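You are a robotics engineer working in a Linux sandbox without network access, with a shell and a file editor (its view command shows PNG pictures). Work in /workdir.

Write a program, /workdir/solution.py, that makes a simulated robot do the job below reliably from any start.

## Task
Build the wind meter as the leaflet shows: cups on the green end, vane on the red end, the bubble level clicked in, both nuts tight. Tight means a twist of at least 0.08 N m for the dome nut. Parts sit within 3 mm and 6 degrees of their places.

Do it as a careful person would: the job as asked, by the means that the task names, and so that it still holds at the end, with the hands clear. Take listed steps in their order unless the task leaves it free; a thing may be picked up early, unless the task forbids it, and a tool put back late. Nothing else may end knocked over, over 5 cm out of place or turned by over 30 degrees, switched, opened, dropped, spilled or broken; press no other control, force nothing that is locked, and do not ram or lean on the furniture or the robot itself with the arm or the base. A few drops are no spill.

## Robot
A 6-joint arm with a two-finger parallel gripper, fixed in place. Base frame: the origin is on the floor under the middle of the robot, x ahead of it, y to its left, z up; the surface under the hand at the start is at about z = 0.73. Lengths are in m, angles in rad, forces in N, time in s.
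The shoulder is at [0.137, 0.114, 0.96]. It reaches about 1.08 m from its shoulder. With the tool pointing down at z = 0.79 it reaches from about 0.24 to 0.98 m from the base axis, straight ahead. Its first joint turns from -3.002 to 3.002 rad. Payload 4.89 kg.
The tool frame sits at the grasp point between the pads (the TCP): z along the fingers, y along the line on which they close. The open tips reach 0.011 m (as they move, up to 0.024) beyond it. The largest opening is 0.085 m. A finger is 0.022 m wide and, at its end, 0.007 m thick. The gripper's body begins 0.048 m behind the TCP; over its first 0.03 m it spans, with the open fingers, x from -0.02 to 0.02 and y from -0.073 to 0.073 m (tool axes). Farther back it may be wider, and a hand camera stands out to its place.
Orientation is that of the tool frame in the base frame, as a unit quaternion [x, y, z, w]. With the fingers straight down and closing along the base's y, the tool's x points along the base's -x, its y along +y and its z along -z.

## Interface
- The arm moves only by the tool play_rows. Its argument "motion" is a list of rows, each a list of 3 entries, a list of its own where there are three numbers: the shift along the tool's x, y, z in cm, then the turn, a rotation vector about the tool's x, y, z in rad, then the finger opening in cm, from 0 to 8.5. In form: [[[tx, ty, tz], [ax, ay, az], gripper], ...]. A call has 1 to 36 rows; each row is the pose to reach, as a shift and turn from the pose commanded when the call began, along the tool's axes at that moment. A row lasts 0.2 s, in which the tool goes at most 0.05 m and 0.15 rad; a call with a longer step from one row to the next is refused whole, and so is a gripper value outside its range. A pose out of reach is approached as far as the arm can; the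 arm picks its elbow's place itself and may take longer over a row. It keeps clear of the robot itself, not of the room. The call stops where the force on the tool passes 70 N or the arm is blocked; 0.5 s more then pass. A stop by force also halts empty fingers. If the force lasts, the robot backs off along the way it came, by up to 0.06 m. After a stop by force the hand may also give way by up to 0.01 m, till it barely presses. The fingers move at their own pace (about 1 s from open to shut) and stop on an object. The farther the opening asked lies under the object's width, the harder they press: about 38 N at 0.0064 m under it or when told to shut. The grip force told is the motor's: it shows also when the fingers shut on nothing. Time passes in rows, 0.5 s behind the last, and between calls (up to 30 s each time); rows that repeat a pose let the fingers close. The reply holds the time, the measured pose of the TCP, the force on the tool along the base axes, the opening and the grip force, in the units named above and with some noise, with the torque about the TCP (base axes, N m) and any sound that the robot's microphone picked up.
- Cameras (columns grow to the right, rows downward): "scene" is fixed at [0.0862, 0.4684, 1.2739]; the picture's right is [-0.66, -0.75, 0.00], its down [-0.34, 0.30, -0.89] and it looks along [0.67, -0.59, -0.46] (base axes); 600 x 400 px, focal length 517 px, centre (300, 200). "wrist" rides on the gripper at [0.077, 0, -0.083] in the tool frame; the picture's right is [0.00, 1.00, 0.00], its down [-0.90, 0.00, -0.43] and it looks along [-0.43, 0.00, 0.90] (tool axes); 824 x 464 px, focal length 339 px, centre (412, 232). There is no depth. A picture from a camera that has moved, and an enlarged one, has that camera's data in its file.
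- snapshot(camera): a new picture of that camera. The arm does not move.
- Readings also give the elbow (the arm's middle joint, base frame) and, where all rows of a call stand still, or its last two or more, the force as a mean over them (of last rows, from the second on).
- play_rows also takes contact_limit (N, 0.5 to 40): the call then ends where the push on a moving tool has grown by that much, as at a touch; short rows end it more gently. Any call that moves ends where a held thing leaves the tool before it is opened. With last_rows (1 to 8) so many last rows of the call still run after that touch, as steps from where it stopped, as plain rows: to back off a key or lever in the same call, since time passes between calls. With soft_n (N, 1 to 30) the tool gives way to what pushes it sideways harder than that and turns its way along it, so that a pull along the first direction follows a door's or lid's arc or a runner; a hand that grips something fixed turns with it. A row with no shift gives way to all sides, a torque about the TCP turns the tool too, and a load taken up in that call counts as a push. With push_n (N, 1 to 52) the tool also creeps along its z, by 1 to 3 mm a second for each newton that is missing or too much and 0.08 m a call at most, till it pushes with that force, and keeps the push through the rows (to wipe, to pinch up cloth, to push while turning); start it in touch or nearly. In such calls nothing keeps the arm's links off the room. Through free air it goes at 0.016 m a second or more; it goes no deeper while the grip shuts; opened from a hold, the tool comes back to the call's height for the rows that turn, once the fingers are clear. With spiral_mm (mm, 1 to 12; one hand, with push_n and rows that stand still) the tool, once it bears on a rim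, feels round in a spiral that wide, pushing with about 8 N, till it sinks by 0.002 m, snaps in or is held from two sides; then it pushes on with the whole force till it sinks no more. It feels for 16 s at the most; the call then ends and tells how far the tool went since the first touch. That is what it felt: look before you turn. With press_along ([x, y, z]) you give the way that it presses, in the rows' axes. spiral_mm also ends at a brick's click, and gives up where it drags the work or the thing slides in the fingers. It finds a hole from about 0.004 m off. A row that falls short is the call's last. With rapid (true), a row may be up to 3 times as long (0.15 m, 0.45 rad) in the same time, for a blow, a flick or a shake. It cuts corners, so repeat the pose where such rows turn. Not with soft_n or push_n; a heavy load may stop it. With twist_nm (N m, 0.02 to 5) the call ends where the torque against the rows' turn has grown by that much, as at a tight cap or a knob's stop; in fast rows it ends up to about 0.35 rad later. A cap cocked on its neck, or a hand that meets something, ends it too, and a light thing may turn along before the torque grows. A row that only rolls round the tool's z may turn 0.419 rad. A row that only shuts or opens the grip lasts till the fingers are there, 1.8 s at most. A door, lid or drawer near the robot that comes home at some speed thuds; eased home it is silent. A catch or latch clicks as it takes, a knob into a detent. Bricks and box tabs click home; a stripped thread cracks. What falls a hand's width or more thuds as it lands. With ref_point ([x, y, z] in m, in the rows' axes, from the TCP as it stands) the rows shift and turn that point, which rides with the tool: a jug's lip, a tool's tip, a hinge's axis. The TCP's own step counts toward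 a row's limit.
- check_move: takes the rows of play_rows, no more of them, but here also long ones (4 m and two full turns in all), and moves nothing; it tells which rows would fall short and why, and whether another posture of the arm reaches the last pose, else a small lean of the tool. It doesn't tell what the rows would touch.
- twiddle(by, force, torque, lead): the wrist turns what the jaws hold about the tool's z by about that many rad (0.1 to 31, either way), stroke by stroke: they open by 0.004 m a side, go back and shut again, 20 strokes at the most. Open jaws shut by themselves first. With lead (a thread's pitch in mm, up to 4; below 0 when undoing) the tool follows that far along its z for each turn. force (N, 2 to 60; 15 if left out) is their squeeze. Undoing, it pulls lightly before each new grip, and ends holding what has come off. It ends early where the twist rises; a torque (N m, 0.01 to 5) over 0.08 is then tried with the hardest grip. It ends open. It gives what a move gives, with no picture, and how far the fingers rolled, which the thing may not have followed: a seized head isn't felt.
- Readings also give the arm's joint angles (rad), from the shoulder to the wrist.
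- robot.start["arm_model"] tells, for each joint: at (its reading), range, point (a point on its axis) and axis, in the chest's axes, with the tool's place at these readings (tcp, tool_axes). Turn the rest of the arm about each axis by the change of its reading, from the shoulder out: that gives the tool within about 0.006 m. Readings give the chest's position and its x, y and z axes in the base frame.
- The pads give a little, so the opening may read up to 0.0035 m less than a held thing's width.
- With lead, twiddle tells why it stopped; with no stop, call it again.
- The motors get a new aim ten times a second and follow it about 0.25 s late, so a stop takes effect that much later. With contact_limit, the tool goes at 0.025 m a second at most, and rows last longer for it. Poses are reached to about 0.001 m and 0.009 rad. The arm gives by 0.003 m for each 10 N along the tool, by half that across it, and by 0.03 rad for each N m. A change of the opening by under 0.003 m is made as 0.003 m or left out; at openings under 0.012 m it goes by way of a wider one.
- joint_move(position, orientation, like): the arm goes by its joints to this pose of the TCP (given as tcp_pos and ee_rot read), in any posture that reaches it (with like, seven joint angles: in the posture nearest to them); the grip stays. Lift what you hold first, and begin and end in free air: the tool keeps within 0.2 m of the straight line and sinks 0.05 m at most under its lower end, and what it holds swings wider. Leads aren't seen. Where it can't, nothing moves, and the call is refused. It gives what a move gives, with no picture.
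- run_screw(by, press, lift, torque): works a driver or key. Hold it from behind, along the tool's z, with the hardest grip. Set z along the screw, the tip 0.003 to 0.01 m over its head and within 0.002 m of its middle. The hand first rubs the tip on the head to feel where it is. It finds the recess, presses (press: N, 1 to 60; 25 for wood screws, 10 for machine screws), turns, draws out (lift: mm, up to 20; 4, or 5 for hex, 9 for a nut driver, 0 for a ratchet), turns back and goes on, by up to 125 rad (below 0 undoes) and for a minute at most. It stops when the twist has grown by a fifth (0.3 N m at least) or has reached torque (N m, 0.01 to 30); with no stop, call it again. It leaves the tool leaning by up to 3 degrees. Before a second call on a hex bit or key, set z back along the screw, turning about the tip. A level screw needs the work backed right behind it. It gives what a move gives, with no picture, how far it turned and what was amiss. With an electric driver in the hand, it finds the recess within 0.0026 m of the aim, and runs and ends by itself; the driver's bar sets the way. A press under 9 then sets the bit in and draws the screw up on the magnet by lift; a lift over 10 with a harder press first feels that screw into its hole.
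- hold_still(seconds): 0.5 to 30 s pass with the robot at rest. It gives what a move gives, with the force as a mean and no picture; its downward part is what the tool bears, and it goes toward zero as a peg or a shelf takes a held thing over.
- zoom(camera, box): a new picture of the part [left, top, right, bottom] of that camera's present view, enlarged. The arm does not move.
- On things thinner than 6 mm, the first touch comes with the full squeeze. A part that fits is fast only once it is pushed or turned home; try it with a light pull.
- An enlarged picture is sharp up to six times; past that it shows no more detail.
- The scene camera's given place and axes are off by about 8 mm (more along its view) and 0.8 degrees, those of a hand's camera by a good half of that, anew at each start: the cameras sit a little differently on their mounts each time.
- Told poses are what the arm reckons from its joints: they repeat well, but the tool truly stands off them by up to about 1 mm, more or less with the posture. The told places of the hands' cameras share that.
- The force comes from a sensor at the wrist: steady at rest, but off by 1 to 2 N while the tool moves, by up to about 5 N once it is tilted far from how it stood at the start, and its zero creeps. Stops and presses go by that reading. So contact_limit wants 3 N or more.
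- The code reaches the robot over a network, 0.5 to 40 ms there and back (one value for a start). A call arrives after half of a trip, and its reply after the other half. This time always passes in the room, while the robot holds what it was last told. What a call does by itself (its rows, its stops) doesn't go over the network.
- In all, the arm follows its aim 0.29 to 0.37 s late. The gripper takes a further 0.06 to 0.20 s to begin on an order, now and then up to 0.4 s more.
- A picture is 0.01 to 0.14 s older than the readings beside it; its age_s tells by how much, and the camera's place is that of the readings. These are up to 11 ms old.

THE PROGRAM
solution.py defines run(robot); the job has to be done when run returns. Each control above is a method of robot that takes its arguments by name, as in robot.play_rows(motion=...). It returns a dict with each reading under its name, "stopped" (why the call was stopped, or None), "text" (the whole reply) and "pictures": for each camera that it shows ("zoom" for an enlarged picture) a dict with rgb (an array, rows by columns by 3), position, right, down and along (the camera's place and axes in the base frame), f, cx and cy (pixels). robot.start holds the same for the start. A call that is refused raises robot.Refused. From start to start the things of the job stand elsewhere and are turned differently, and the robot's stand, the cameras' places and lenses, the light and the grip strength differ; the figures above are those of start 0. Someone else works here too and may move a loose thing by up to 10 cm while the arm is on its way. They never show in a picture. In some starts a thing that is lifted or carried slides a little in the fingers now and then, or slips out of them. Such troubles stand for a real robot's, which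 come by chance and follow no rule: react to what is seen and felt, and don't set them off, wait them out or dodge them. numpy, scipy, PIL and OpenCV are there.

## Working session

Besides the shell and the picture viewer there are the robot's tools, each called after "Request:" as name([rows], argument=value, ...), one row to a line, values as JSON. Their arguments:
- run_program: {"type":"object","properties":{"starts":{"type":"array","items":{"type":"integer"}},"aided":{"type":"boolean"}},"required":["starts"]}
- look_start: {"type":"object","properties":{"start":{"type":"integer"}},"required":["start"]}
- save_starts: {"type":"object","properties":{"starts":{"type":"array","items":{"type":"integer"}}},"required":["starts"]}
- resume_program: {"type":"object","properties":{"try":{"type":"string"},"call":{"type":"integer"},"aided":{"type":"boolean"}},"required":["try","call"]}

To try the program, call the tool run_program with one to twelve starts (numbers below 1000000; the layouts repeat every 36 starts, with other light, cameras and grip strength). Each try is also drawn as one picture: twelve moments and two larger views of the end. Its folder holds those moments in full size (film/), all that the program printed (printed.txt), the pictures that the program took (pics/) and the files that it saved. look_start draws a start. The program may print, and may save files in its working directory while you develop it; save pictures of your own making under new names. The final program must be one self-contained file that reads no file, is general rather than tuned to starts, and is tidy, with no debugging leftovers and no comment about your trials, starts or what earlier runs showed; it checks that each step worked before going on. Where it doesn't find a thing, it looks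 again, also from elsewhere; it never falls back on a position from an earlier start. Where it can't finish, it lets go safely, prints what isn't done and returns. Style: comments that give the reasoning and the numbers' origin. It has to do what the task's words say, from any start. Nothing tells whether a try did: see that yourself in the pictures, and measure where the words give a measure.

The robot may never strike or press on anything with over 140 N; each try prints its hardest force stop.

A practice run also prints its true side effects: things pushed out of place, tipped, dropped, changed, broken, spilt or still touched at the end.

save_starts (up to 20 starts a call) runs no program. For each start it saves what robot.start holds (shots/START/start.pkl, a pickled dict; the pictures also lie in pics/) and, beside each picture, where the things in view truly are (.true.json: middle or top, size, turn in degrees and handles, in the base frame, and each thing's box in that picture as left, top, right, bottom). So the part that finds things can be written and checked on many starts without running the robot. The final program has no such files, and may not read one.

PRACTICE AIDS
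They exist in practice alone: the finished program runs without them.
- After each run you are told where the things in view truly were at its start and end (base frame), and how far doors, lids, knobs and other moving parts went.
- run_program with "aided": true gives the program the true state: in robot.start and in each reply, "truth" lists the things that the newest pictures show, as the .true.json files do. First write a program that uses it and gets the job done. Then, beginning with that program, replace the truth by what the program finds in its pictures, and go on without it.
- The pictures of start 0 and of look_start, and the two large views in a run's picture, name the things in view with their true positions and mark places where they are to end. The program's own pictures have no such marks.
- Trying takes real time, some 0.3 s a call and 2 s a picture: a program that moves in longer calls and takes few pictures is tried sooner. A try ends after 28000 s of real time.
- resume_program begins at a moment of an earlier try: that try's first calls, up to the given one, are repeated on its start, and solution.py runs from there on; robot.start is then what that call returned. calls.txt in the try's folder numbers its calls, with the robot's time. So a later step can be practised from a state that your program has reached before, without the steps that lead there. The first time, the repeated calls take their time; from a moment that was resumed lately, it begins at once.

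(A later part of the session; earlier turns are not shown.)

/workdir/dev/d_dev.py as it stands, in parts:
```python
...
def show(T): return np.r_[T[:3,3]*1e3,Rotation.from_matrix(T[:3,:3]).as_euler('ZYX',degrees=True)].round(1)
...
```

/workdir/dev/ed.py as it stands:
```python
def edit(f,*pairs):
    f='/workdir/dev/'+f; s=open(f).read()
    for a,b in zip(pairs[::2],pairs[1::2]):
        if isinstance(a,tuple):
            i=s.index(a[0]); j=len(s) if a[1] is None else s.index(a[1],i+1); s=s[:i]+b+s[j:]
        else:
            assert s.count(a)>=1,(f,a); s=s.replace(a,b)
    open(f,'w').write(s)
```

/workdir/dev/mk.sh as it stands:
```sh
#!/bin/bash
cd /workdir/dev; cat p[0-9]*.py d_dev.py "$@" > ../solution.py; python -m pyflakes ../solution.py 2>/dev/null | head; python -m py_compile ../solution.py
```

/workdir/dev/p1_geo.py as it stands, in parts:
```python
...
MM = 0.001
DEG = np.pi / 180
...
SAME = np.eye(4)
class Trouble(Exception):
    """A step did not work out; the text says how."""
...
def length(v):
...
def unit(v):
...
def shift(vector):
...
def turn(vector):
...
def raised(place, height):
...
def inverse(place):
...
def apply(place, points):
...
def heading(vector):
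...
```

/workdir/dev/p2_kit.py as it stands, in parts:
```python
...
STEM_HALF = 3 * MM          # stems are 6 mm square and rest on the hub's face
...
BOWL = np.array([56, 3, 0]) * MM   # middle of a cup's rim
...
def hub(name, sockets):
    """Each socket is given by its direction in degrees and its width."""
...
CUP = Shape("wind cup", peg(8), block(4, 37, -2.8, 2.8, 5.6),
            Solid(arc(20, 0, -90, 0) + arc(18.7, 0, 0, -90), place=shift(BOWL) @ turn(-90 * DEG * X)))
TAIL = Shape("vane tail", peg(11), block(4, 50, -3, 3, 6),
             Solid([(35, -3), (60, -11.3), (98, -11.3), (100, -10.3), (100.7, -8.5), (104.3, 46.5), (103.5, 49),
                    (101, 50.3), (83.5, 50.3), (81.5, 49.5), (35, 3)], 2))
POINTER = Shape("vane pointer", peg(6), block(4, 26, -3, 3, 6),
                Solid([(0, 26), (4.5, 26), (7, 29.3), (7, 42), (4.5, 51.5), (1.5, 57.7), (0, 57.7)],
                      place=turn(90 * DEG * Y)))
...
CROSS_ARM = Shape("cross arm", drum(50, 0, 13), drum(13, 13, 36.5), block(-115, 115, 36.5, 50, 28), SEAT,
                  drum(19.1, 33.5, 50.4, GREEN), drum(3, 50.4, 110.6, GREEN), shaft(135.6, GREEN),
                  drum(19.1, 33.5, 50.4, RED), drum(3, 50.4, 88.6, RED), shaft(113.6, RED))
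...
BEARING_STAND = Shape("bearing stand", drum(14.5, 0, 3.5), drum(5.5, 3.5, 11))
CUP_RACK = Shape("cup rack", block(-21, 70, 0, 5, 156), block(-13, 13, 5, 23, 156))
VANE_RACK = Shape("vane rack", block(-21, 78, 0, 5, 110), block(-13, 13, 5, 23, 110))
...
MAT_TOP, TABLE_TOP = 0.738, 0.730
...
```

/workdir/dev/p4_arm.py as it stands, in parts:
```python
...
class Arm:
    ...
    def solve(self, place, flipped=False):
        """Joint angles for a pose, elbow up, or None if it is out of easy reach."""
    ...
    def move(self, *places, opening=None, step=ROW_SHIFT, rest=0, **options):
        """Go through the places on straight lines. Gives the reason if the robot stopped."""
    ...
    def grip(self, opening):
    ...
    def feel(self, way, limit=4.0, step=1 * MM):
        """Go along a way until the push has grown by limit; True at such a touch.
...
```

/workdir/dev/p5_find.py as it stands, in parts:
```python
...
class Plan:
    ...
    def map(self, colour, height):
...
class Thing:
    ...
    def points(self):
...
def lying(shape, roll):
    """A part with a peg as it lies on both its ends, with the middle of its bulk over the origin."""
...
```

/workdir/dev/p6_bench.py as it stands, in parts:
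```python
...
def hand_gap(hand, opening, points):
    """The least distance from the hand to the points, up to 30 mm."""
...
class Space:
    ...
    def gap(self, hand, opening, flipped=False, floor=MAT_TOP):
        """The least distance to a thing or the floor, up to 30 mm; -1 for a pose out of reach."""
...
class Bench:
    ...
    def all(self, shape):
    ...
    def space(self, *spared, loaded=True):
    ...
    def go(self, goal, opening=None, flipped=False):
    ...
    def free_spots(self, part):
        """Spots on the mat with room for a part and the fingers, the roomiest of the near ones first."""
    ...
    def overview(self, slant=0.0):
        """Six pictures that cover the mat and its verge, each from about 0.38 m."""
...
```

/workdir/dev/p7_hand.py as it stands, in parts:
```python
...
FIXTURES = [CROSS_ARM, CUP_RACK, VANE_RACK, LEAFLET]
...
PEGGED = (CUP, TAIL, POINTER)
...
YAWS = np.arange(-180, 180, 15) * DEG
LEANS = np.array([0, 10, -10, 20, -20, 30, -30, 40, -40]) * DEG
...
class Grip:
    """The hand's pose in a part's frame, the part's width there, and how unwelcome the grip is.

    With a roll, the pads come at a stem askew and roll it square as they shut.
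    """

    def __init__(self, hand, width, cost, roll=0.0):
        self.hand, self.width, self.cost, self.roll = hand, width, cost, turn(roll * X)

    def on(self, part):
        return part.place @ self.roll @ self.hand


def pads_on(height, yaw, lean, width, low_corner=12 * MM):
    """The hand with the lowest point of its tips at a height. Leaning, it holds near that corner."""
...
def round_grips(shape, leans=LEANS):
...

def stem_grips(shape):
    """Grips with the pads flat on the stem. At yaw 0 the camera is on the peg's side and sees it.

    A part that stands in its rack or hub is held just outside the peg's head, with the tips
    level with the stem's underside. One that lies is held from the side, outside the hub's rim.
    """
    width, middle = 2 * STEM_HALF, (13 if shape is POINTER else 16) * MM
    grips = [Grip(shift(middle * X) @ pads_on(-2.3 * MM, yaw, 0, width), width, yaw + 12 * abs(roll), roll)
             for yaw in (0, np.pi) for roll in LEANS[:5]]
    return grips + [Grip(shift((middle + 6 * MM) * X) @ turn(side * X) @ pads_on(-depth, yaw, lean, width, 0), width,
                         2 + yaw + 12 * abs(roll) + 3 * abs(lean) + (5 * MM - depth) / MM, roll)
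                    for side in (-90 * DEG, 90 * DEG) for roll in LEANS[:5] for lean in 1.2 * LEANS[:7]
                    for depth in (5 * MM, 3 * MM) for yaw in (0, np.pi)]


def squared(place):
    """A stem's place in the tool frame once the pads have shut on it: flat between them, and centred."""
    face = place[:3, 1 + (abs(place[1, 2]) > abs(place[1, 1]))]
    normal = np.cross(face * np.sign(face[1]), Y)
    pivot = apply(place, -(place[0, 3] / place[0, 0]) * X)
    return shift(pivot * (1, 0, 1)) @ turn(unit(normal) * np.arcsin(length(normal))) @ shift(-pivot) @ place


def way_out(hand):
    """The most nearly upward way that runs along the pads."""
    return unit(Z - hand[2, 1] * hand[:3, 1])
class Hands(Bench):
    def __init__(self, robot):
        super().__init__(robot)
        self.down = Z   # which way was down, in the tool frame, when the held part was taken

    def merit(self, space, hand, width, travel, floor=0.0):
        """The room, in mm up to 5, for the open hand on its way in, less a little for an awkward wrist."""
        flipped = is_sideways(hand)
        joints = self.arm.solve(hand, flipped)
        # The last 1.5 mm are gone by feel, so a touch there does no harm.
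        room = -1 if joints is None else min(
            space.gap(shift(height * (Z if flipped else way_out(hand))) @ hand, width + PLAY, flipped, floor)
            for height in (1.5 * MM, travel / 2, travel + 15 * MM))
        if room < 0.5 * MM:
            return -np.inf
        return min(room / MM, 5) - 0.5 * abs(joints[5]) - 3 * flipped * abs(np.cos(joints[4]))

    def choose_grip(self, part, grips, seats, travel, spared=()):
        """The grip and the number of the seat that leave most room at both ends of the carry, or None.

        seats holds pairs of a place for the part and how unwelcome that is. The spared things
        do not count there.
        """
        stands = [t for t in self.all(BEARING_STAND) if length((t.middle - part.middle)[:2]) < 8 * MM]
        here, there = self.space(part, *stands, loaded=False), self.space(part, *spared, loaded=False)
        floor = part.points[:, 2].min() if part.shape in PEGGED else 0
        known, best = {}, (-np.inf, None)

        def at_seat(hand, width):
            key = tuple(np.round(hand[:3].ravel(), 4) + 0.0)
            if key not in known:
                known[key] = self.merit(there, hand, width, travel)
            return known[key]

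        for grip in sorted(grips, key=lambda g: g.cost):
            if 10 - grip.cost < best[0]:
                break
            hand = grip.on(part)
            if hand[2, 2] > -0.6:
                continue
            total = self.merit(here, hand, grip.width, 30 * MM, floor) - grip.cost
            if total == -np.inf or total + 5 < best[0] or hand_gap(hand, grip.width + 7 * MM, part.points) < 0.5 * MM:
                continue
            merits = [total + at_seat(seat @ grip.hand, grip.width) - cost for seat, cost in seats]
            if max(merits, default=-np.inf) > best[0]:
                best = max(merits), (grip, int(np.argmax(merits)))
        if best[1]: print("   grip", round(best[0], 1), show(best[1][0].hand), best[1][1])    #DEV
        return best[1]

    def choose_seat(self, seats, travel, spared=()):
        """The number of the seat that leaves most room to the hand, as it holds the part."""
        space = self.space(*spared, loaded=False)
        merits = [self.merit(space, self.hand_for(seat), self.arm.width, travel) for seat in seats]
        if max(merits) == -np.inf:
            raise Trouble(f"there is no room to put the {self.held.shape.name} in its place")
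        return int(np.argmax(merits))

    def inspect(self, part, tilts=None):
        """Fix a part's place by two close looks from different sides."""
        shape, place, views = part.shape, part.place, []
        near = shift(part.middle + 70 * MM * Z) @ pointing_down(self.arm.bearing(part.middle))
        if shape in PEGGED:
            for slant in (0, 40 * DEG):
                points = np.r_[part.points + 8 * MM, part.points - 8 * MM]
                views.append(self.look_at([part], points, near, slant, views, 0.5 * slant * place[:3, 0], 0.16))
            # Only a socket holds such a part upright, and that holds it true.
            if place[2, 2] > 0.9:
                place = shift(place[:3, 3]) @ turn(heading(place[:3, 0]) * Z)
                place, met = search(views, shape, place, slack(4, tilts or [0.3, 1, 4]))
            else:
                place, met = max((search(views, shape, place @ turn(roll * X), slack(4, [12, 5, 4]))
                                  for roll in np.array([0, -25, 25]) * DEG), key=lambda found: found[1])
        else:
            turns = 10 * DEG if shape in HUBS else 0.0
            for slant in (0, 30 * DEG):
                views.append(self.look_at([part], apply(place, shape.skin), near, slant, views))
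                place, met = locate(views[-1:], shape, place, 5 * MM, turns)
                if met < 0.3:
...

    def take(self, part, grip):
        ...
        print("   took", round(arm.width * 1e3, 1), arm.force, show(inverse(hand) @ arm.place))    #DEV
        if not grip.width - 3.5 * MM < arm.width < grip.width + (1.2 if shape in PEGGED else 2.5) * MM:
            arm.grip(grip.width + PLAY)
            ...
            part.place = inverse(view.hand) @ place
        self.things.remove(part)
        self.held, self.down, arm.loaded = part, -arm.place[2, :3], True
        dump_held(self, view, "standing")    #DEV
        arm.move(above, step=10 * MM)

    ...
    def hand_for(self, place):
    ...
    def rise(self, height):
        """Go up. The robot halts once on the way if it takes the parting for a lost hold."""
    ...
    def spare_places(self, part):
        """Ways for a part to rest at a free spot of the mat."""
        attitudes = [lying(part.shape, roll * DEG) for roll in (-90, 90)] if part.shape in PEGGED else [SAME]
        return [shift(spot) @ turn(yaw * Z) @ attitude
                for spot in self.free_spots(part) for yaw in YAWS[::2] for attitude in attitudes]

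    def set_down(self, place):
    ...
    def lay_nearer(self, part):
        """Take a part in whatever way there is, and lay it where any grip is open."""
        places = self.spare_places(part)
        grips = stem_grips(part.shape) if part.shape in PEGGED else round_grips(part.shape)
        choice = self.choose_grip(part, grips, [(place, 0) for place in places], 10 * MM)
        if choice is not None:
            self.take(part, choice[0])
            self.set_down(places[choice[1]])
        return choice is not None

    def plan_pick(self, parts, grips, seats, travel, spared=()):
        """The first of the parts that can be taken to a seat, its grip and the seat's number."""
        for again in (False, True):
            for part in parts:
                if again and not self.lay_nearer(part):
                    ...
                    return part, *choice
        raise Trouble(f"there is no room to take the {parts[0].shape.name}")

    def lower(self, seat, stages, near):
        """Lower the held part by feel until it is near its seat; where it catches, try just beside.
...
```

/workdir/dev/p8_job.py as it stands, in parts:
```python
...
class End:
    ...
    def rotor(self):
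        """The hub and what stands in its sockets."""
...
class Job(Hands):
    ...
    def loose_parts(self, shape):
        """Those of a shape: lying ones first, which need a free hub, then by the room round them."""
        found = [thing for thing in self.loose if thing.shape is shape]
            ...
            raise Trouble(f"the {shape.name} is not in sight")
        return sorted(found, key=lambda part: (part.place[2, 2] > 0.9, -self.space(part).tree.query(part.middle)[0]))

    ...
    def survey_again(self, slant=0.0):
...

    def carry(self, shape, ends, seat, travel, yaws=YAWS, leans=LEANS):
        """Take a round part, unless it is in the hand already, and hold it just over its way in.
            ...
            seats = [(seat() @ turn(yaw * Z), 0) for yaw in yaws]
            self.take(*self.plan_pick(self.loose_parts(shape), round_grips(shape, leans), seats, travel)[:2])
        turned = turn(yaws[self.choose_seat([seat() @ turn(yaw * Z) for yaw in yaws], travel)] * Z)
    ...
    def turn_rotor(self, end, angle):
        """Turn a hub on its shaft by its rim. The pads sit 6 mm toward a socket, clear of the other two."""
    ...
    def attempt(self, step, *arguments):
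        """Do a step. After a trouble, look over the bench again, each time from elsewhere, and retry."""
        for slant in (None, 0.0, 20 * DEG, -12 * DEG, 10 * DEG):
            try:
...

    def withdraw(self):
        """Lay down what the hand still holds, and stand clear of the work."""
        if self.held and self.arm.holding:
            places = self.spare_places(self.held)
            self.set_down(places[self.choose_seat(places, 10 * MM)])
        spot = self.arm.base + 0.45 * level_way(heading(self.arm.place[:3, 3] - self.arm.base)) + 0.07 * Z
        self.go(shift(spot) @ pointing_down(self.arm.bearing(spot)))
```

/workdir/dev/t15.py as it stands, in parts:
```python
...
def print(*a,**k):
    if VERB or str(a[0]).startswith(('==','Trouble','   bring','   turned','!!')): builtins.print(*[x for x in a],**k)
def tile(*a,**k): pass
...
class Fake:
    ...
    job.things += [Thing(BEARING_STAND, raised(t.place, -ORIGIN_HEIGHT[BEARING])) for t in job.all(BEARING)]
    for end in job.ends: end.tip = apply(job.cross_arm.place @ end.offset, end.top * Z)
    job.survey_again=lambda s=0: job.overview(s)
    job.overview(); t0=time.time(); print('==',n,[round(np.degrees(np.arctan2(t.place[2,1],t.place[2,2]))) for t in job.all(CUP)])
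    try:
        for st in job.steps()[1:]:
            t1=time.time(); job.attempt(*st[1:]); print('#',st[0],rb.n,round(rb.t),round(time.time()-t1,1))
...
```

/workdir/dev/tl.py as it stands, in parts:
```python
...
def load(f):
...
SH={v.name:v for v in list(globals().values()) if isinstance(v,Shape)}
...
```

View /tmp/m.png

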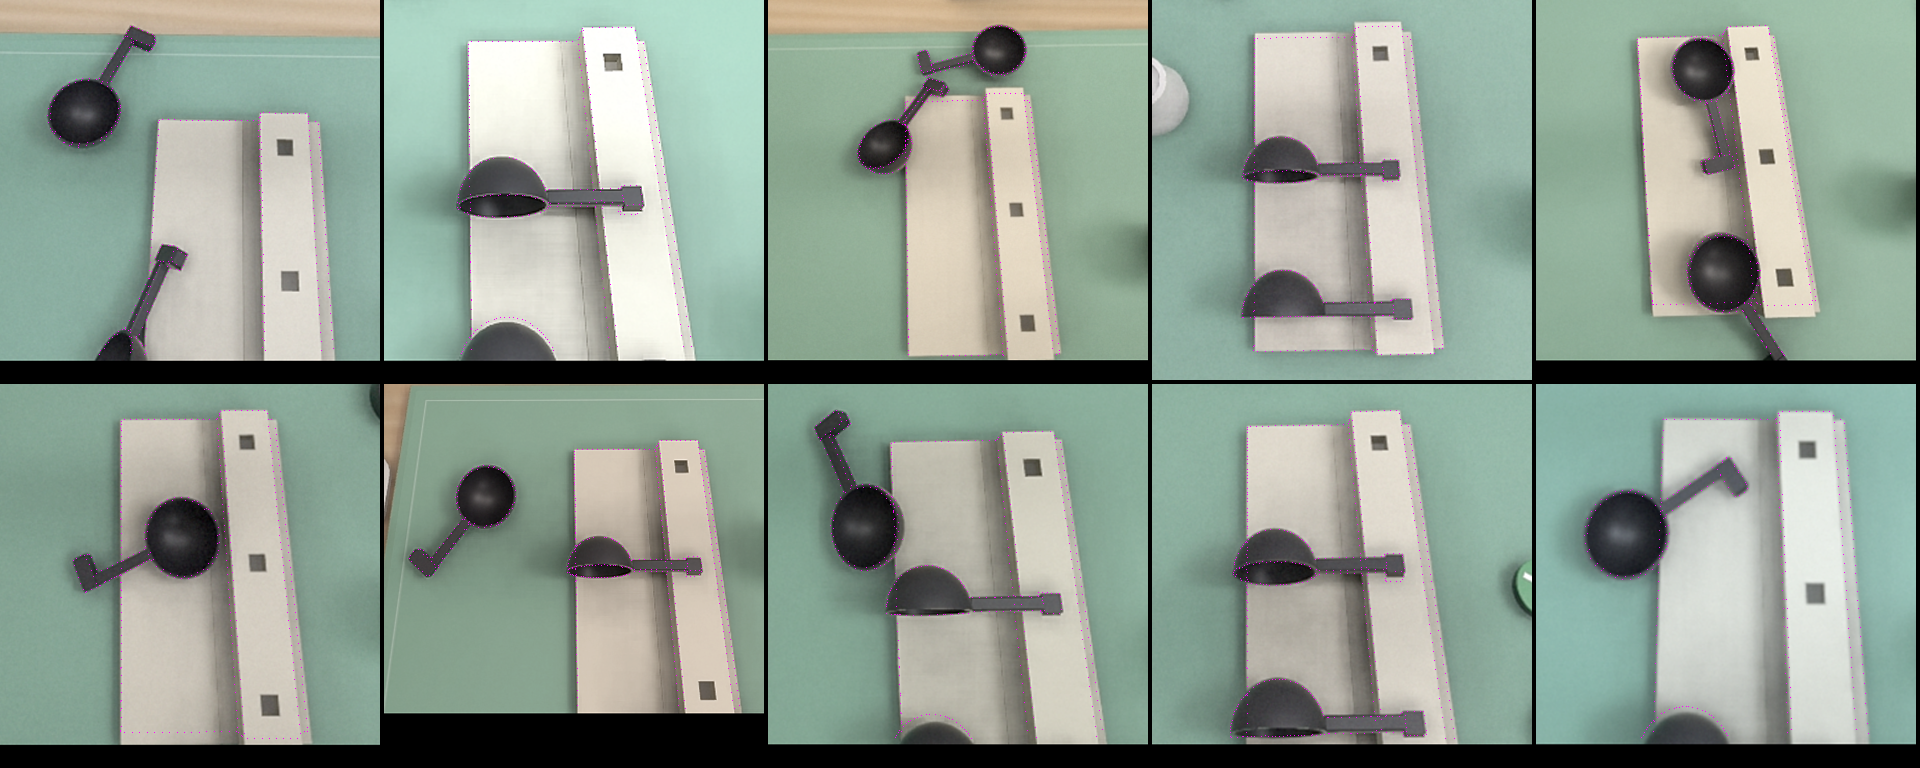

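```bash
cd /workdir/dev; cat > /tmp/e.py <<'EOF'
exec(open('/workdir/dev/ed.py').read())
edit('p7_hand.py',
('def stem_grips(shape):','def squared(place)'),
'''def stem_grips(shape):
    """Grips with the pads flat on the stem. At yaw 0 the camera is on the peg's side and sees it.

    A part that stands in its rack or hub is held just outside the peg's head, with the tips
    level with the stem's underside. One that lies is held from the side, outside the hub's rim.
    """
    width, middle = 2 * STEM_HALF, (13 if shape is POINTER else 16) * MM
    grips = [Grip(shift(middle * X) @ pads_on(-2.3 * MM, yaw, 0, width), width, yaw) for yaw in (0, np.pi)]
    return grips + [Grip(shift((middle + 6 * MM) * X) @ turn(side * X) @ pads_on(-depth, yaw, lean, width, 0), width,
                         2 + yaw + 3 * abs(lean) + (5 * MM - depth) / MM)
                    for side in (-90 * DEG, 90 * DEG) for lean in 1.2 * LEANS[:7]
                    for depth in (5 * MM, 3 * MM) for yaw in (0, np.pi)]


def rough_grips(shape):
    """All grips on the stem that touch nothing else of the part. They serve to move it, not to fit it."""
    width, grips = 2 * STEM_HALF, []
    for middle, side, lean, depth, yaw in itertools.product((11, 16, 21, 26), YAWS[::6], 1.4 * LEANS, (6, 3), (0, np.pi)):
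        hand = shift(middle * MM * X) @ turn(side * X) @ pads_on(-depth * MM, yaw, lean, width, 0)
        if hand_gap(hand, width + 2 * MM, shape.skin) > 0.5 * MM:
            grips += [Grip(hand, width, 4 * abs(roll) + 2 * abs(lean) + (6 - depth) / 2, roll) for roll in 1.75 * LEANS[:5]]
    return grips


''',
'''        stands = [t for t in self.all(BEARING_STAND) if length((t.middle - part.middle)[:2]) < 8 * MM]
        here, there = self.space(part, *stands, loaded=False), self.space(part, *spared, loaded=False)
''','''        here, there = self.space(part, *self.holders(part), loaded=False), self.space(part, *spared, loaded=False)
''',
'''    def merit(self''','''    def holders(self, part):
        """The stand or rack that a part is in. The fingers come close to it, and go by feel there."""
        return [thing for thing in self.things if part.place[2, 2] > 0.9 and (
            thing.shape is BEARING_STAND and length((thing.middle - part.middle)[:2]) < 8 * MM
            or thing.shape in (CUP_RACK, VANE_RACK) and part.shape in PEGGED
            and (np.abs(apply(inverse(thing.place), part.place[:3, 3])[:2]) < (8 * MM, thing.shape.high[1])).all())]

    def merit(self''',
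'''            if place[2, 2] > 0.9:
                place = shift''','''            if tilts or self.holders(part):
                place = shift''',
'''        attitudes = [lying(part.shape, roll * DEG) for roll in (-90, 90)] if part.shape in PEGGED else [SAME]
        return [shift(spot) @ turn(yaw * Z) @ attitude
                for spot in self.free_spots(part) for yaw in YAWS[::2] for attitude in attitudes]
''','''        rolls = {CUP: (90, 65, 115, 140, 40, -90), TAIL: (90, -90), POINTER: (90, -90, 135, -135)}.get(part.shape)
        attitudes = [lying(part.shape, roll * DEG) for roll in rolls] if rolls else [SAME]
        return [(shift(spot) @ turn(yaw * Z) @ attitude, 2 * rank)
                for rank, attitude in enumerate(attitudes) for spot in self.free_spots(part) for yaw in YAWS[::3]]
''',
'"""Ways for a part to rest at a free spot of the mat."""','"""Ways for a part to rest at a free spot of the mat, each with how unwelcome it is."""',
'''        grips = stem_grips(part.shape) if part.shape in PEGGED else round_grips(part.shape)
        choice = self.choose_grip(part, grips, [(place, 0) for place in places], 10 * MM)
        if choice is not None:
            self.take(part, choice[0])
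            self.set_down(places[choice[1]])
''','''        grips = rough_grips(part.shape) if part.shape in PEGGED else round_grips(part.shape)
        choice = self.choose_grip(part, grips, places, 10 * MM)
        if choice is not None:
            print("   lay nearer", part.shape.name, show(part.place), show(places[choice[1]][0]), show(choice[0].on(part)))    #DEV
            self.take(part, choice[0])
            self.set_down(places[choice[1]][0])
''',
'''            merits = [total + at_seat(seat @ grip.hand, grip.width) - cost for seat, cost in seats]
            if max(merits, default=-np.inf) > best[0]:
                best = max(merits), (grip, int(np.argmax(merits)))
''','''            for number, (seat, cost) in enumerate(seats):
                if total + 5 - cost > best[0] + 0.5:
                    merit = total + at_seat(seat @ grip.hand, grip.width) - cost
                    best = max(best, (merit, (grip, number)), key=lambda choice: choice[0])
''',
'''            if 10 - grip.cost < best[0]:''','''            if 10 - grip.cost < best[0] + 0.5:''',
'''        if not grip.width - 3.5 * MM < arm.width < grip.width + (1.2 if shape in PEGGED else 2.5) * MM:''',
'''        if not grip.width - 3.5 * MM < arm.width < grip.width + (1.2 if shape in PEGGED and not grip.askew else 2.5) * MM:''',
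'self.hand, self.width, self.cost, self.roll = hand, width, cost, turn(roll * X)','self.hand, self.width, self.cost, self.askew = hand, width, cost, askew',
'def __init__(self, hand, width, cost, roll=0.0)','def __init__(self, hand, width, cost, askew=0.0)',
'part.place @ self.roll @ self.hand','part.place @ turn(self.askew * X) @ self.hand',
'With a roll, the pads come at a stem askew and roll it square as they shut.','Pads that come at a stem askew roll it square as they shut.',
('''        for again in (False, True):
            for part in parts:''','''        raise Trouble(f"there is no room to take'''),
'''        for again in (False, True, True):
            for part in parts:
                if again and not self.lay_nearer(part):
                    continue
                self.inspect(part)
                choice = self.choose_grip(part, grips, seats, travel, spared)
                if choice is not None:
                    return part, *choice
''',
)
edit('p8_job.py','''            places = self.spare_places(self.held)
''','''            places = [place for place, _ in self.spare_places(self.held)]
''')
edit('t15.py',"'   turned','!!'","'   turned','!!','   lay'",
"    for end in job.ends: end.tip","""    for t in job.things:
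        if t.shape in PEGGED and job.holders(t): t.place=shift([*t.place[:2,3],.7645])@turn(heading(t.place[:3,0])*Z)
    for end in job.ends: end.tip""")
EOF
python /tmp/e.py; (timeout 550 python t15.py 3 5 6 8 12 > /tmp/a.txt 2>&1 &); timeout 550 python t15.py 1 4 7 9 16 > /tmp/b.txt 2>&1; sleep 20; cut -c1-250 /tmp/a.txt /tmp/b.txt
```

```text
== 1 [151, 89, 86]
   turned -90.0 0.042 [0 0 0] None []
   lay nearer wind cup [853.3  248.24 746.1  156.37  -7.54 151.  ] [701.91  -3.05 742.78 180.   -12.66  90.  ] [ 834.28  266.4   767.99  168.84   17.6  -152.87]
   turned -119.99999999999999 0.042 [0 0 0] None []
   turned 33.560415711089306 0.042 [0 0 0] None []
== calls 468 pics 126 t 689 cpu 49
== 4 [86, 127, 81]
   turned -75.0 0.042 [0 0 0] None []
   lay nearer wind cup [878.57 288.3  741.48 143.46  -6.84 126.79] [648.32  -3.44 742.78 180.   -12.66  90.  ] [ 858.58  319.77  763.69  170.02   26.33 -138.44]
   turned -135.0 0.042 [0 0 0] None []
   turned 29.87079781803356 0.042 [0 0 0] None []
== calls 468 pics 126 t 689 cpu 41
== 7 [94, 90, 80]
   turned -90.0 0.042 [0 0 0] None []
   lay nearer wind cup [1019.48  168.3   733.37   97.66  -10.84   93.52] [702.26  -0.98 742.78 180.   -12.66  90.  ] [1011.63  190.15  757.63   94.31    2.76  166.26]
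   turned -105.00000000000001 0.042 [0 0 0] None []
   turned 22.173182659573857 0.042 [0 0 0] None []
== calls 477 pics 130 t 704 cpu 43
== 9 [0, 0, 121]
   lay nearer wind cup [ 546.33 -500.5   764.5    44.29    0.      0.  ] [ 544.65 -226.29  742.78 -135.    -12.66   90.  ] [ 557.54 -481.92  781.87   44.29    0.    162.5 ]
Trouble: there is no free way for the arm
   turned -39.86548391830807 0.042 [0 0 0] None []
== calls 431 pics 124 t 590 cpu 45
== 16 [0, 78, 97]
   lay nearer wind cup [860.66 185.   748.13 122.23   8.84  78.48] [663.92   7.23 742.78 180.   -12.66  90.  ] [ 852.84  201.94  768.56  120.78   -5.09 -174.06]
   turned -75.0 0.042 [0 0 0] None []
   turned 22.13790100357075 0.042 [0 0 0] None []
== calls 455 pics 126 t 654 cpu 44
```

```bash
cd /workdir/dev; sleep 30; cut -c1-250 /tmp/a.txt; timeout 300 python t15.py 9 -v | grep -vE "push|tip |in hand|seen|gripped|lowered|took" | sed -n '/cup hub/,$p' | cut -c1-200
```

```text
== 3 [0, 0, 55]
   bring 0.0 [  0. -15.]
   lay nearer wind cup [1011.38  301.04  747.17  -50.86    1.1    55.47] [703.56   7.74 742.78 -90.   -12.66  90.  ] [1018.85  280.69  765.66  124.17   12.    159.05]
Trouble: there is no free way for the arm
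   turned -29.999999999999996 0.042 [0 0 0] None []
   turned -39.51344335524511 0.042 [0 0 0] None []
   turned 30.000000000000043 0.042 [0 0 0] None []
== calls 474 pics 138 t 693 cpu 40
== 5 [0, 0, 145]
   lay nearer wind cup [959.45 121.88 740.22  50.35  -4.98 145.14] [651.34  70.97 742.78  90.   -12.66  90.  ] [ 967.65  140.3   759.36 -129.65    4.98 -162.64]
Trouble: there is no free way for the arm
Trouble: there is no room to put the wind cup in its place
Trouble: there is no room to put the wind cup in its place
Trouble: there is no room to put the wind cup in its place
Trouble: there is no room to put the wind cup in its place
!! plug the third cup in Traceback (most recent call last):
  File "/workdir/dev/t15.py", line 58, in <module>
    t1=time.time(); job.attempt(*st[1:]); print('#',st[0],rb.n,round(rb.t),round(time.time()-t1,1))
                    ~~~~~~~~~~~^^^^^^^^^
  File "/workdir/dev/p8_job.py", line 513, in attempt
    raise Trouble(last)
Trouble: there is no room to put the wind cup in its place

== calls 336 pics 105 t 454 cpu 25
== 6 [69, 95, 83]
   lay nearer wind cup [391.06 876.77 737.87 -51.44  -6.2   68.84] [472.36 350.96 742.78 180.   -12.66  90.  ] [407.67 858.05 761.2  -53.29  21.74 176.08]
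   lay nearer wind cup [276.93 620.11 740.37  78.98 -14.54  82.71] [364.4  350.96 742.78   0.   -12.66  90.  ] [ 271.79  642.75  766.84 -118.85  -23.67 -153.7 ]
   turned -90.0 0.042 [0 0 0] None []
!! slow plug the second cup in 16
Trouble: there is no room to take the wind cup
Trouble: there is no room to take the wind cup
Trouble: there is no room to take the wind cup
Trouble: there is no room to take the wind cup
Trouble: there is no room to take the wind cup
!! plug the third cup in Traceback (most recent call last):
  File "/workdir/dev/t15.py", line 58, in <module>
    t1=time.time(); job.attempt(*st[1:]); print('#',st[0],rb.n,round(rb.t),round(time.time()-t1,1))
                    ~~~~~~~~~~~^^^^^^^^^
  File "/workdir/dev/p8_job.py", line 513, in attempt
    raise Trouble(last)
Trouble: there is no room to take the wind cup

== calls 404 pics 124 t 592 cpu 86
== 8 [0, 29, 96]
   lay nearer wind cup [849.03 148.17 764.5   90.13   0.     0.  ] [656.32 312.96 742.78 -90.   -12.66  90.  ] [842.91 175.01 783.72  85.85  13.34 162.  ]
Trouble: there is no free way for the arm
!! slow plug the second cup in 17
Trouble: there is no room to take the wind cup
Trouble: there is no room to take the wind cup
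Trouble: there is no room to take the wind cup
Trouble: there is no room to take the wind cup
Trouble: there is no room to take the wind cup
!! plug the third cup in Traceback (most recent call last):
  File "/workdir/dev/t15.py", line 58, in <module>
    t1=time.time(); job.attempt(*st[1:]); print('#',st[0],rb.n,round(rb.t),round(time.time()-t1,1))
                    ~~~~~~~~~~~^^^^^^^^^
  File "/workdir/dev/p8_job.py", line 513, in attempt
    raise Trouble(last)
Trouble: there is no room to take the wind cup

== calls 361 pics 116 t 510 cpu 96
== 12 [0, 146, 0]
   bring 0.0 [  0. -18.]
   lay nearer wind cup [1046.68  270.82  742.66   92.82   -4.21  146.43] [710.83 -50.3  742.78  90.   -12.66  90.  ] [1034.29  295.79  761.37   85.07    7.46  146.21]
Trouble: there is no free way for the arm
Trouble: there is no room to put the wind cup in its place
Trouble: there is no room to put the wind cup in its place
Trouble: there is no room to put the wind cup in its place
Trouble: there is no room to put the wind cup in its place
!! plug the third cup in Traceback (most recent call last):
  File "/workdir/dev/t15.py", line 58, in <module>
    t1=time.time(); job.attempt(*st[1:]); print('#',st[0],rb.n,round(rb.t),round(time.time()-t1,1))
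                    ~~~~~~~~~~~^^^^^^^^^
  File "/workdir/dev/p8_job.py", line 513, in attempt
    raise Trouble(last)
Trouble: there is no room to put the wind cup in its place

== calls 356 pics 111 t 527 cpu 26
# put the cup hub on 202 263 1.2
   grip 9.9 [   0.      0.     25.24 -135.      0.   -180.  ] 0
# put the vane hub on 222 288 1.1
   grip -0.7 [ 31.85  21.59   0.   156.     0.   -90.  ] 36
   rotor 0.9 [ 456.27 -551.25  842.44  -95.7     0.      0.  ] moved [0. 0. 0. 0. 0. 0.]
   sits [0. 0. 0. 0. 0. 0.]
# plug the first cup in 251 341 3.6
   grip 6.0 [ 16.     0.    21.91 180.     0.   180.  ] 12
   rotor 0.9 [ 456.27 -551.25  842.44  -95.7     0.      0.  ] moved [0. 0. 0. 0. 0. 0.]
   sits [0. 0. 0. 0. 0. 0.]
# plug the second cup in 276 382 1.9
   grip 7.0 [ 21.     0.    18.21  -0.     0.   180.  ] 25
   lay nearer wind cup [ 546.33 -500.5   764.5    44.29    0.      0.  ] [ 544.65 -226.29  742.78 -135.    -12.66   90.  ] [ 557.54 -481.92  781.87   44.29    0.    162.5 ]
Trouble: there is no free way for the arm
   rotor 0.9 [ 456.27 -551.25  842.44  -95.7     0.      0.  ] moved [0. 0. 0. 0. 0. 0.]
   sits [ 0.  0.  0. -0.  0.  0.]
# plug the third cup in 312 436 9.6
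   grip 5.7 [ 16.     0.    21.91 180.     0.   180.  ] 12
   rotor 0.9 [ 292.04 -712.28  820.44 -135.56    0.      0.  ] moved [0. 0. 0. 0. 0. 0.]
   sits [0. 0. 0. 0. 0. 0.]
# plug the tail in 337 479 1.9
   grip 6.3 [ 13.     0.    21.91 180.     0.   180.  ] 12
   rotor 0.9 [ 292.04 -712.28  820.44 -135.56    0.      0.  ] moved [0. 0. 0. 0. 0. 0.]
   sits [0. 0. 0. 0. 0. 0.]
# plug the pointer in 361 510 1.4
   rotor 0.9 [ 456.27 -551.25  842.44  -95.7     0.      0.  ] moved [0. 0. 0. 0. 0. 0.]
   off north -39.9
   turned -39.86548391830807 0.042 [0 0 0] None []
   rotor 0.9 [ 456.27 -551.25  842.44 -135.56    0.      0.  ] moved [0. 0. 0. 0. 0. 0.]
   off north 0.0
# turn the cups as drawn 376 533 1.8
   rotor 0.9 [ 292.04 -712.28  820.44 -135.56    0.      0.  ] moved [0. 0. 0. 0. 0. 0.]
   off north 0.0
# turn the vane as drawn 380 538 0.5
   grip 9.6 [  0.     0.    26.45 135.     0.   180.  ] 8
   nut touch [ 0. -0.  3. -0.  0.  0.]
   rotor 0.9 [ 456.27 -551.25  842.44 -135.56    0.      0.  ] moved [0. 0. 0. 0. 0. 0.]
   nut 0.9 38.0 twist [0. 0. 0. 0. 0. 0.]
# screw the green end's nut tight 405 562 2.0
   grip 9.5 [   0.      0.     26.45  150.      0.   -180.  ] 5
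   nut touch [ 0. -0.  3. -0.  0. -0.]
   rotor 0.9 [ 292.04 -712.28  820.44 -135.56    0.      0.  ] moved [0. 0. 0. 0. 0. 0.]
   nut 0.9 38.0 twist [0. 0. 0. 0. 0. 0.]
# screw the red end's nut tight 430 587 2.0
== calls 431 pics 124 t 590 cpu 41
```

```bash
cd /workdir/dev; cat > t17.py <<'EOF'
exec(open('/workdir/dev/t15.py').read().split("for n in [int")[0])
import builtins; P=builtins.print
G=rough_grips(CUP); P(len(G))
for n in [int(a) for a in sys.argv[1:] if a[0]!='-']:
    rb=Fake(n); job=Job(rb); rb.arm=job.arm; cor,job.mat,things=pickle.load(open(f'/tmp/k{n}.pkl','rb'))
    job.things=[Thing(SH[a],b) for a,b in things]
    job.things=[t for t in job.things if t.shape in FIXTURES or t.shape in PEGGED]
    rack=job.all(CUP_RACK)[0]
    for c in job.all(CUP):
        if job.holders(c): continue
        here=job.space(c,loaded=False); floor=c.points[:,2].min(); out=[]
        for play in (10,6,4):
          out=[]
          for g in G:
            h=g.on(c)
            if h[2,2]>-.6: continue
            gaps=[here.gap(shift(k*way_out(h))@h,g.width+play*MM,False,floor) for k in (.0015,.015,.045)]
            out.append((min(min(gaps),hand_gap(h,g.width+(play-3)*MM,c.points))*1e3,g.cost))
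          ok=[o for o in out if o[0]>.5]
          P(n,show(inverse(rack.place)@c.place),'floor %.1f'%(floor*1e3),play,'feasible',len(ok),'of',len(out),'best',np.array(max(out)))
EOF
python t17.py 6 8 16 | cut -c1-200
cat > /tmp/dbg.py <<'EOF'
s=open('/workdir/dev/t15.py').read()
a,b=s.split("for n in [int")
exec(a)
import builtins; P=builtins.print
old=Bench.route
def route(self,goal,opening):
    try: return old(self,goal,opening)
    except Trouble:
        sp=self.space(); arm=self.arm
        P('ROUTE',show(arm.aim),show(goal),[sp.gap(p,opening,arm.flipped) for p in (arm.aim,goal)],arm.joints,arm.solve(goal,arm.flipped),show(self.held.place) if self.held else None); raise
Bench.route=route
exec("for n in [int"+b)
EOF
python /tmp/dbg.py 5 | grep -A1 ROUTE | head -5 | cut -c1-400
```

```text
1150
6 [ 100.57 -155.87   -0.18  173.18   -6.2    68.84] floor 726.7 10 feasible 70 of 300 best [3.7    3.4548]
6 [ 100.57 -155.87   -0.18  173.18   -6.2    68.84] floor 726.7 6 feasible 76 of 300 best [1.7    3.4548]
6 [ 100.57 -155.87   -0.18  173.18   -6.2    68.84] floor 726.7 4 feasible 8 of 300 best [0.7    3.4548]
6 [ 21.38   3.77  12.15 -78.97  -8.04  95.03] floor 741.0 10 feasible 0 of 300 best [0.3281 4.4322]
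6 [ 21.38   3.77  12.15 -78.97  -8.04  95.03] floor 741.0 6 feasible 3 of 300 best [0.6004 4.4322]
6 [ 21.38   3.77  12.15 -78.97  -8.04  95.03] floor 741.0 4 feasible 0 of 300 best [0.     4.9208]
6 [  1.51 106.97   2.33 -56.39 -14.54  82.71] floor 733.9 10 feasible 7 of 306 best [2.0707 4.1878]
6 [  1.51 106.97   2.33 -56.39 -14.54  82.71] floor 733.9 6 feasible 12 of 306 best [1.6095 2.4774]
6 [  1.51 106.97   2.33 -56.39 -14.54  82.71] floor 733.9 4 feasible 1 of 306 best [0.7    2.4774]
8 [-27.06  83.64  10.76   9.74  -1.4   28.83] floor 731.6 10 feasible 0 of 300 best [0.156  3.6991]
8 [-27.06  83.64  10.76   9.74  -1.4   28.83] floor 731.6 6 feasible 4 of 300 best [0.6337 3.2104]
8 [-27.06  83.64  10.76   9.74  -1.4   28.83] floor 731.6 4 feasible 0 of 300 best [0.     5.4095]
8 [ 163.26   -1.07   -0.91 -127.85   -9.34   95.8 ] floor 729.2 10 feasible 86 of 300 best [3.7    2.9661]
8 [ 163.26   -1.07   -0.91 -127.85   -9.34   95.8 ] floor 729.2 6 feasible 90 of 300 best [1.7    2.4774]
8 [ 163.26   -1.07   -0.91 -127.85   -9.34   95.8 ] floor 729.2 4 feasible 43 of 300 best [0.7    2.4774]
16 [ 38.76 -54.06  10.17  32.19   8.84  78.48] floor 722.5 10 feasible 4 of 286 best [0.8627 3.6991]
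16 [ 38.76 -54.06  10.17  32.19   8.84  78.48] floor 722.5 6 feasible 6 of 286 best [0.9355 3.2104]
16 [ 38.76 -54.06  10.17  32.19   8.84  78.48] floor 722.5 4 feasible 0 of 286 best [0.4479 2.9661]
16 [  44.18 -125.99    0.88  -36.33   -4.29   96.98] floor 726.0 10 feasible 60 of 312 best [3.7    2.4774]
16 [  44.18 -125.99    0.88  -36.33   -4.29   96.98] floor 726.0 6 feasible 68 of 312 best [1.7    2.4774]
16 [  44.18 -125.99    0.88  -36.33   -4.29   96.98] floor 726.0 4 feasible 16 of 312 best [0.7    2.4774]
ROUTE [ 960.94  146.17  788.   -129.65    4.98 -162.64] [633.13  91.45 772.38 -90.    12.66 -90.  ] [np.float64(0.01667405347030715), -1.0] [ 0.0512  1.1254  0.8462  2.2538  1.7122 -0.8344] None [ 21.    -0.    18.21 180.    -0.     0.  ]
Trouble: there is no free way for the arm
```

```bash
cd /workdir/dev; cat > /tmp/e.py <<'EOF'
exec(open('/workdir/dev/ed.py').read())
edit('p7_hand.py',
('    grips = [Grip(shift(middle * X) @ pads_on(-2.3','    return grips + ['),
'''    grips = [Grip(shift(middle * X) @ pads_on(-2.3 * MM, yaw, 0, width), width, yaw) for yaw in (0, np.pi)]
    grips += [Grip(shift((middle + 6 * MM) * X) @ pads_on(-2.8 * MM, yaw, lean, width, 0), width, 4 + yaw + 6 * abs(lean))
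              for lean in 1.2 * LEANS[1:5] for yaw in (0, np.pi) if shape is not POINTER]
''',
'known[key] = self.merit(there, hand, width, travel)','known[key] = self.merit(there, hand, width, travel, MAT_TOP - 2 * MM)',
'self.merit(space, self.hand_for(seat), self.arm.width, travel) for','self.merit(space, self.hand_for(seat), self.arm.width, travel, MAT_TOP - 2 * MM) for',
'travel, floor=0.0):','travel, floor):',
'''        choice = self.choose_grip(part, grips, places, 10 * MM)
''','''        choice = self.choose_grip(part, [grip for grip in grips if not (grip.askew and self.holders(part))], places, 10 * MM)
''',
'''            self.take(part, choice[0])
            self.set_down(''','''            self.take(part, choice[0])
            self.fit_to_use = False
            self.set_down(''',
'''        self.things.remove(part)
''','''        self.things.remove(part)
        self.fit_to_use = True
''',
'''when the held part was taken
''','''when the held part was taken
        self.fit_to_use = False     # whether it may be fitted as it is held
''',
('    def plan_pick(','    def lower('),
'''    def drag_clear(self, part):
        """Where the fingers find no room round a part, put their tips on it and draw it into the open."""
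        arm, space = self.arm, self.space(part)
        spot = apply(part.place, BOWL if part.shape is CUP else part.shape.middle)
        spot[2] = part.points[length((part.points - spot)[:, :2]) < 20 * MM, 2].max()
        options = []
        for way, yaw, lean in itertools.product(map(level_way, YAWS[::2]), YAWS[::2], LEANS[:7]):
            hands = [shift(spot + step * way) @ pads_on(0, yaw, lean, 0, 0) for step in (0, 20 * MM, 40 * MM)]
            if arm.solve(raised(hands[0], 30 * MM)) is not None and min(space.gap(hand, 0) for hand in hands) > 2 * MM:
                room = sum(space.tree.query(part.points[::4] + step * way + 3 * MM * Z)[0].clip(0, 20 * MM).mean()
                           for step in (10 * MM, 25 * MM, 40 * MM))
                options.append((room - 0.01 * abs(lean) + 0.002 * way @ unit(arm.base - spot), hands))
        if not options:
            raise Trouble(f"there is no room to take the {part.shape.name}")
        first, _, last = max(options, key=lambda option: option[0])[1]
        print("   drag", show(first), show(last))    #DEV
        self.go(raised(first, 30 * MM), 0)
        arm.move(raised(first, 6 * MM))
        arm.feel(-18 * MM * Z)
        print("   drag touch", show(inverse(first) @ arm.place), arm.force)    #DEV
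        arm.feel(last[:3, 3] - first[:3, 3], 12, 4 * MM)
        self.rise(40 * MM)

''')
edit('p8_job.py',
'''    def carry(self''','''    def plan_pick(self, shape, grips, seats, travel, spared=()):
        """A part that can be taken to one of the seats, its grip and the seat's number."""
        for _ in range(5):
            parts = self.loose_parts(shape)
            for part in parts:
                self.inspect(part)
                choice = self.choose_grip(part, grips, seats, travel, spared)
                if choice is not None:
                    return part, *choice
            overhanging = [end for end in self.ends for other in end.rotor[1:]
                           if length((other.points - parts[0].middle)[:, :2]).min() < 0.09]
            if overhanging and self.holders(parts[0]):
                self.turn_rotor(overhanging[0], 45 * DEG)
                raise Trouble(f"the {overhanging[0].rotor[0].shape.name} had to be turned out of the way")
            if not any(self.lay_nearer(part) for part in parts):
                self.drag_clear(parts[0])
                self.survey_again()
        raise Trouble(f"there is no room to take the {shape.name}")

    def carry(self''',
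'self.plan_pick(self.loose_parts(shape), ','self.plan_pick(shape, ',
'''        """Those of a shape: lying ones first, which need a free hub, then by the room round them."""''',
'''        """Those of a shape: first any that the cups will overhang, then lying ones, which like a free hub."""''',
'''        return sorted(found, key=lambda part: (part.place[2, 2] > 0.9, -self.space(part).tree.query(part.middle)[0]))''',
'''        return sorted(found, key=lambda part: (min(length((part.place[:3, 3] - self.green.tip)[:2]), 0.16),
                                               part.place[2, 2] > 0.9, -self.space(part).tree.query(part.middle)[0]))''',
('''        for slant in (None, 0.0, 20''','''    def withdraw('''),
'''        for slant in (None, 0.0, 20 * DEG, -12 * DEG, 10 * DEG, 0.0):
            try:
                if slant is not None:
                    self.recover(slant)
                return step(*arguments)
            except (Trouble, self.arm.robot.Refused) as trouble:
                print(f"Trouble: {trouble}")
                last = trouble
        raise Trouble(last)

    def recover(self, slant):
        """A part that is still in the hand gets one more try; after that it is taken afresh."""
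        if self.held and not self.arm.holding:
            self.held, self.arm.loaded = None, False
        if self.all(CROSS_ARM):
            self.survey_again(slant)
        if not self.fit_to_use:
            self.put_aside()
        self.fit_to_use = False

    def put_aside(self):
        if self.held and self.arm.holding:
            places = self.spare_places(self.held)
            self.set_down(places[self.choose_seat([place for place, _ in places], 10 * MM, [cost for _, cost in places])][0])

''',
('''        if self.held and self.arm.holding:
            places = [place for''','''        spot = self.arm.base + 0.45'''),'''        self.put_aside()
''')
edit('p7_hand.py','def choose_seat(self, seats, travel, spared=()):','def choose_seat(self, seats, travel, costs=0):',
'space = self.space(*spared, loaded=False)\n        merits','space = self.space(loaded=False)\n        merits',
'return int(np.argmax(merits))','return int(np.argmax(np.subtract(merits, costs)))')
edit('t15.py',"'   lay'","'   lay','   drag ['",
"    job.survey_again=lambda s=0: job.overview(s)","""    job.survey_again=lambda s=0: job.overview(s)
    def drag(part,job=job):
        Hands.drag_clear(job,part); part.place=shift((job.arm.place[:3,3]-apply(part.place,BOWL))*(1,1,0))@part.place
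    job.drag_clear=drag""")
EOF
python /tmp/e.py; (timeout 550 python -u t15.py 3 5 6 8 12 > /tmp/a.txt 2>&1 &); timeout 550 python t15.py 1 4 7 9 16 > /tmp/b.txt 2>&1; sleep 45; cut -c1-250 /tmp/a.txt /tmp/b.txt | grep -v turned
```

```text
== 3 [0, 0, 55]
   bring 0.0 [  0. -15.]
   lay nearer wind cup [1011.38  301.04  747.17  -50.86    1.1    55.47] [647.72  51.46 751.78   0.    -4.38  40.  ] [1018.07  279.98  768.47  124.17   12.    159.05]
!! slow plug the third cup in 18
== calls 470 pics 132 t 692 cpu 52
== 5 [0, 0, 145]
   lay nearer wind cup [959.45 121.88 740.22  50.35  -4.98 145.14] [612.25 -61.88 742.78 -45.   -12.66  90.  ] [ 973.13  127.31  760.7  -140.53   31.04  156.4 ]
!! slow plug the third cup in 46
!! slow plug the pointer in 41
== calls 491 pics 140 t 711 cpu 117
== 6 [69, 95, 83]
   lay nearer wind cup [276.93 620.11 740.37  78.98 -14.54  82.71] [364.4  350.96 742.78   0.   -12.66  90.  ] [ 271.79  642.75  766.84 -118.85  -23.67 -153.7 ]
!! slow plug the first cup in 17
   lay nearer wind cup [391.06 876.77 737.87 -51.44  -6.2   68.84] [472.36 350.96 742.78 180.   -12.66  90.  ] [407.67 858.05 761.2  -53.29  21.74 176.08]
!! slow plug the third cup in 29
== calls 526 pics 148 t 774 cpu 87
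== 8 [0, 29, 96]
== 1 [151, 89, 86]
   lay nearer wind cup [853.3  248.24 746.1  156.37  -7.54 151.  ] [701.91  -3.05 742.78 180.   -12.66  90.  ] [ 834.63  266.06  767.58  162.48    5.06 -154.13]
!! slow plug the third cup in 17
== calls 468 pics 126 t 688 cpu 54
== 4 [86, 127, 81]
   lay nearer wind cup [878.57 288.3  741.48 143.46  -6.84 126.79] [648.32  -3.44 742.78 180.   -12.66  90.  ] [ 858.58  319.77  763.69  170.02   26.33 -138.44]
== calls 468 pics 126 t 689 cpu 49
== 7 [94, 90, 80]
   lay nearer wind cup [1019.48  168.3   733.37   97.66  -10.84   93.52] [702.26  -0.98 742.78 180.   -12.66  90.  ] [1011.63  190.15  757.63   94.31    2.76  166.26]
== calls 477 pics 130 t 704 cpu 46
== 9 [0, 0, 121]
== calls 429 pics 120 t 589 cpu 35
== 16 [0, 78, 97]
   lay nearer wind cup [860.66 185.   748.13 122.23   8.84  78.48] [663.92   7.23 742.78 180.   -12.66  90.  ] [ 852.84  201.94  768.56  120.78   -5.09 -174.06]
== calls 455 pics 126 t 654 cpu 48
```

```bash
cd /workdir/dev; sleep 100; tail -n +15 /tmp/a.txt | cut -c1-250 | grep -v turned; ./mk.sh e7.py
```

```text
== calls 491 pics 140 t 711 cpu 117
== 6 [69, 95, 83]
   lay nearer wind cup [276.93 620.11 740.37  78.98 -14.54  82.71] [364.4  350.96 742.78   0.   -12.66  90.  ] [ 271.79  642.75  766.84 -118.85  -23.67 -153.7 ]
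!! slow plug the first cup in 17
   lay nearer wind cup [391.06 876.77 737.87 -51.44  -6.2   68.84] [472.36 350.96 742.78 180.   -12.66  90.  ] [407.67 858.05 761.2  -53.29  21.74 176.08]
!! slow plug the third cup in 29
== calls 526 pics 148 t 774 cpu 87
== 8 [0, 29, 96]
!! slow plug the third cup in 26
== calls 447 pics 128 t 646 cpu 59
== 12 [0, 146, 0]
   bring 0.0 [  0. -18.]
   lay nearer wind cup [1046.68  270.82  742.66   92.82   -4.21  146.43] [656.67 -44.03 743.64   0.   -12.84 140.  ] [1032.64  295.53  763.87  -94.93   -7.46 -146.21]
   lay nearer wind cup [656.67 -44.03 735.64  -0.   -12.84 140.  ] [672.66  41.85 742.78 -45.   -12.66  90.  ] [ 678.53  -49.24  760.58 -176.41   -0.7   165.38]
!! slow plug the third cup in 36
   lay nearer dome nut [826.49 171.3  737.99   0.02  -0.    -0.  ] [710.83   3.68 738.     0.     0.     0.  ] [ 824.66  172.35  765.99  150.02   10.   -180.  ]
```

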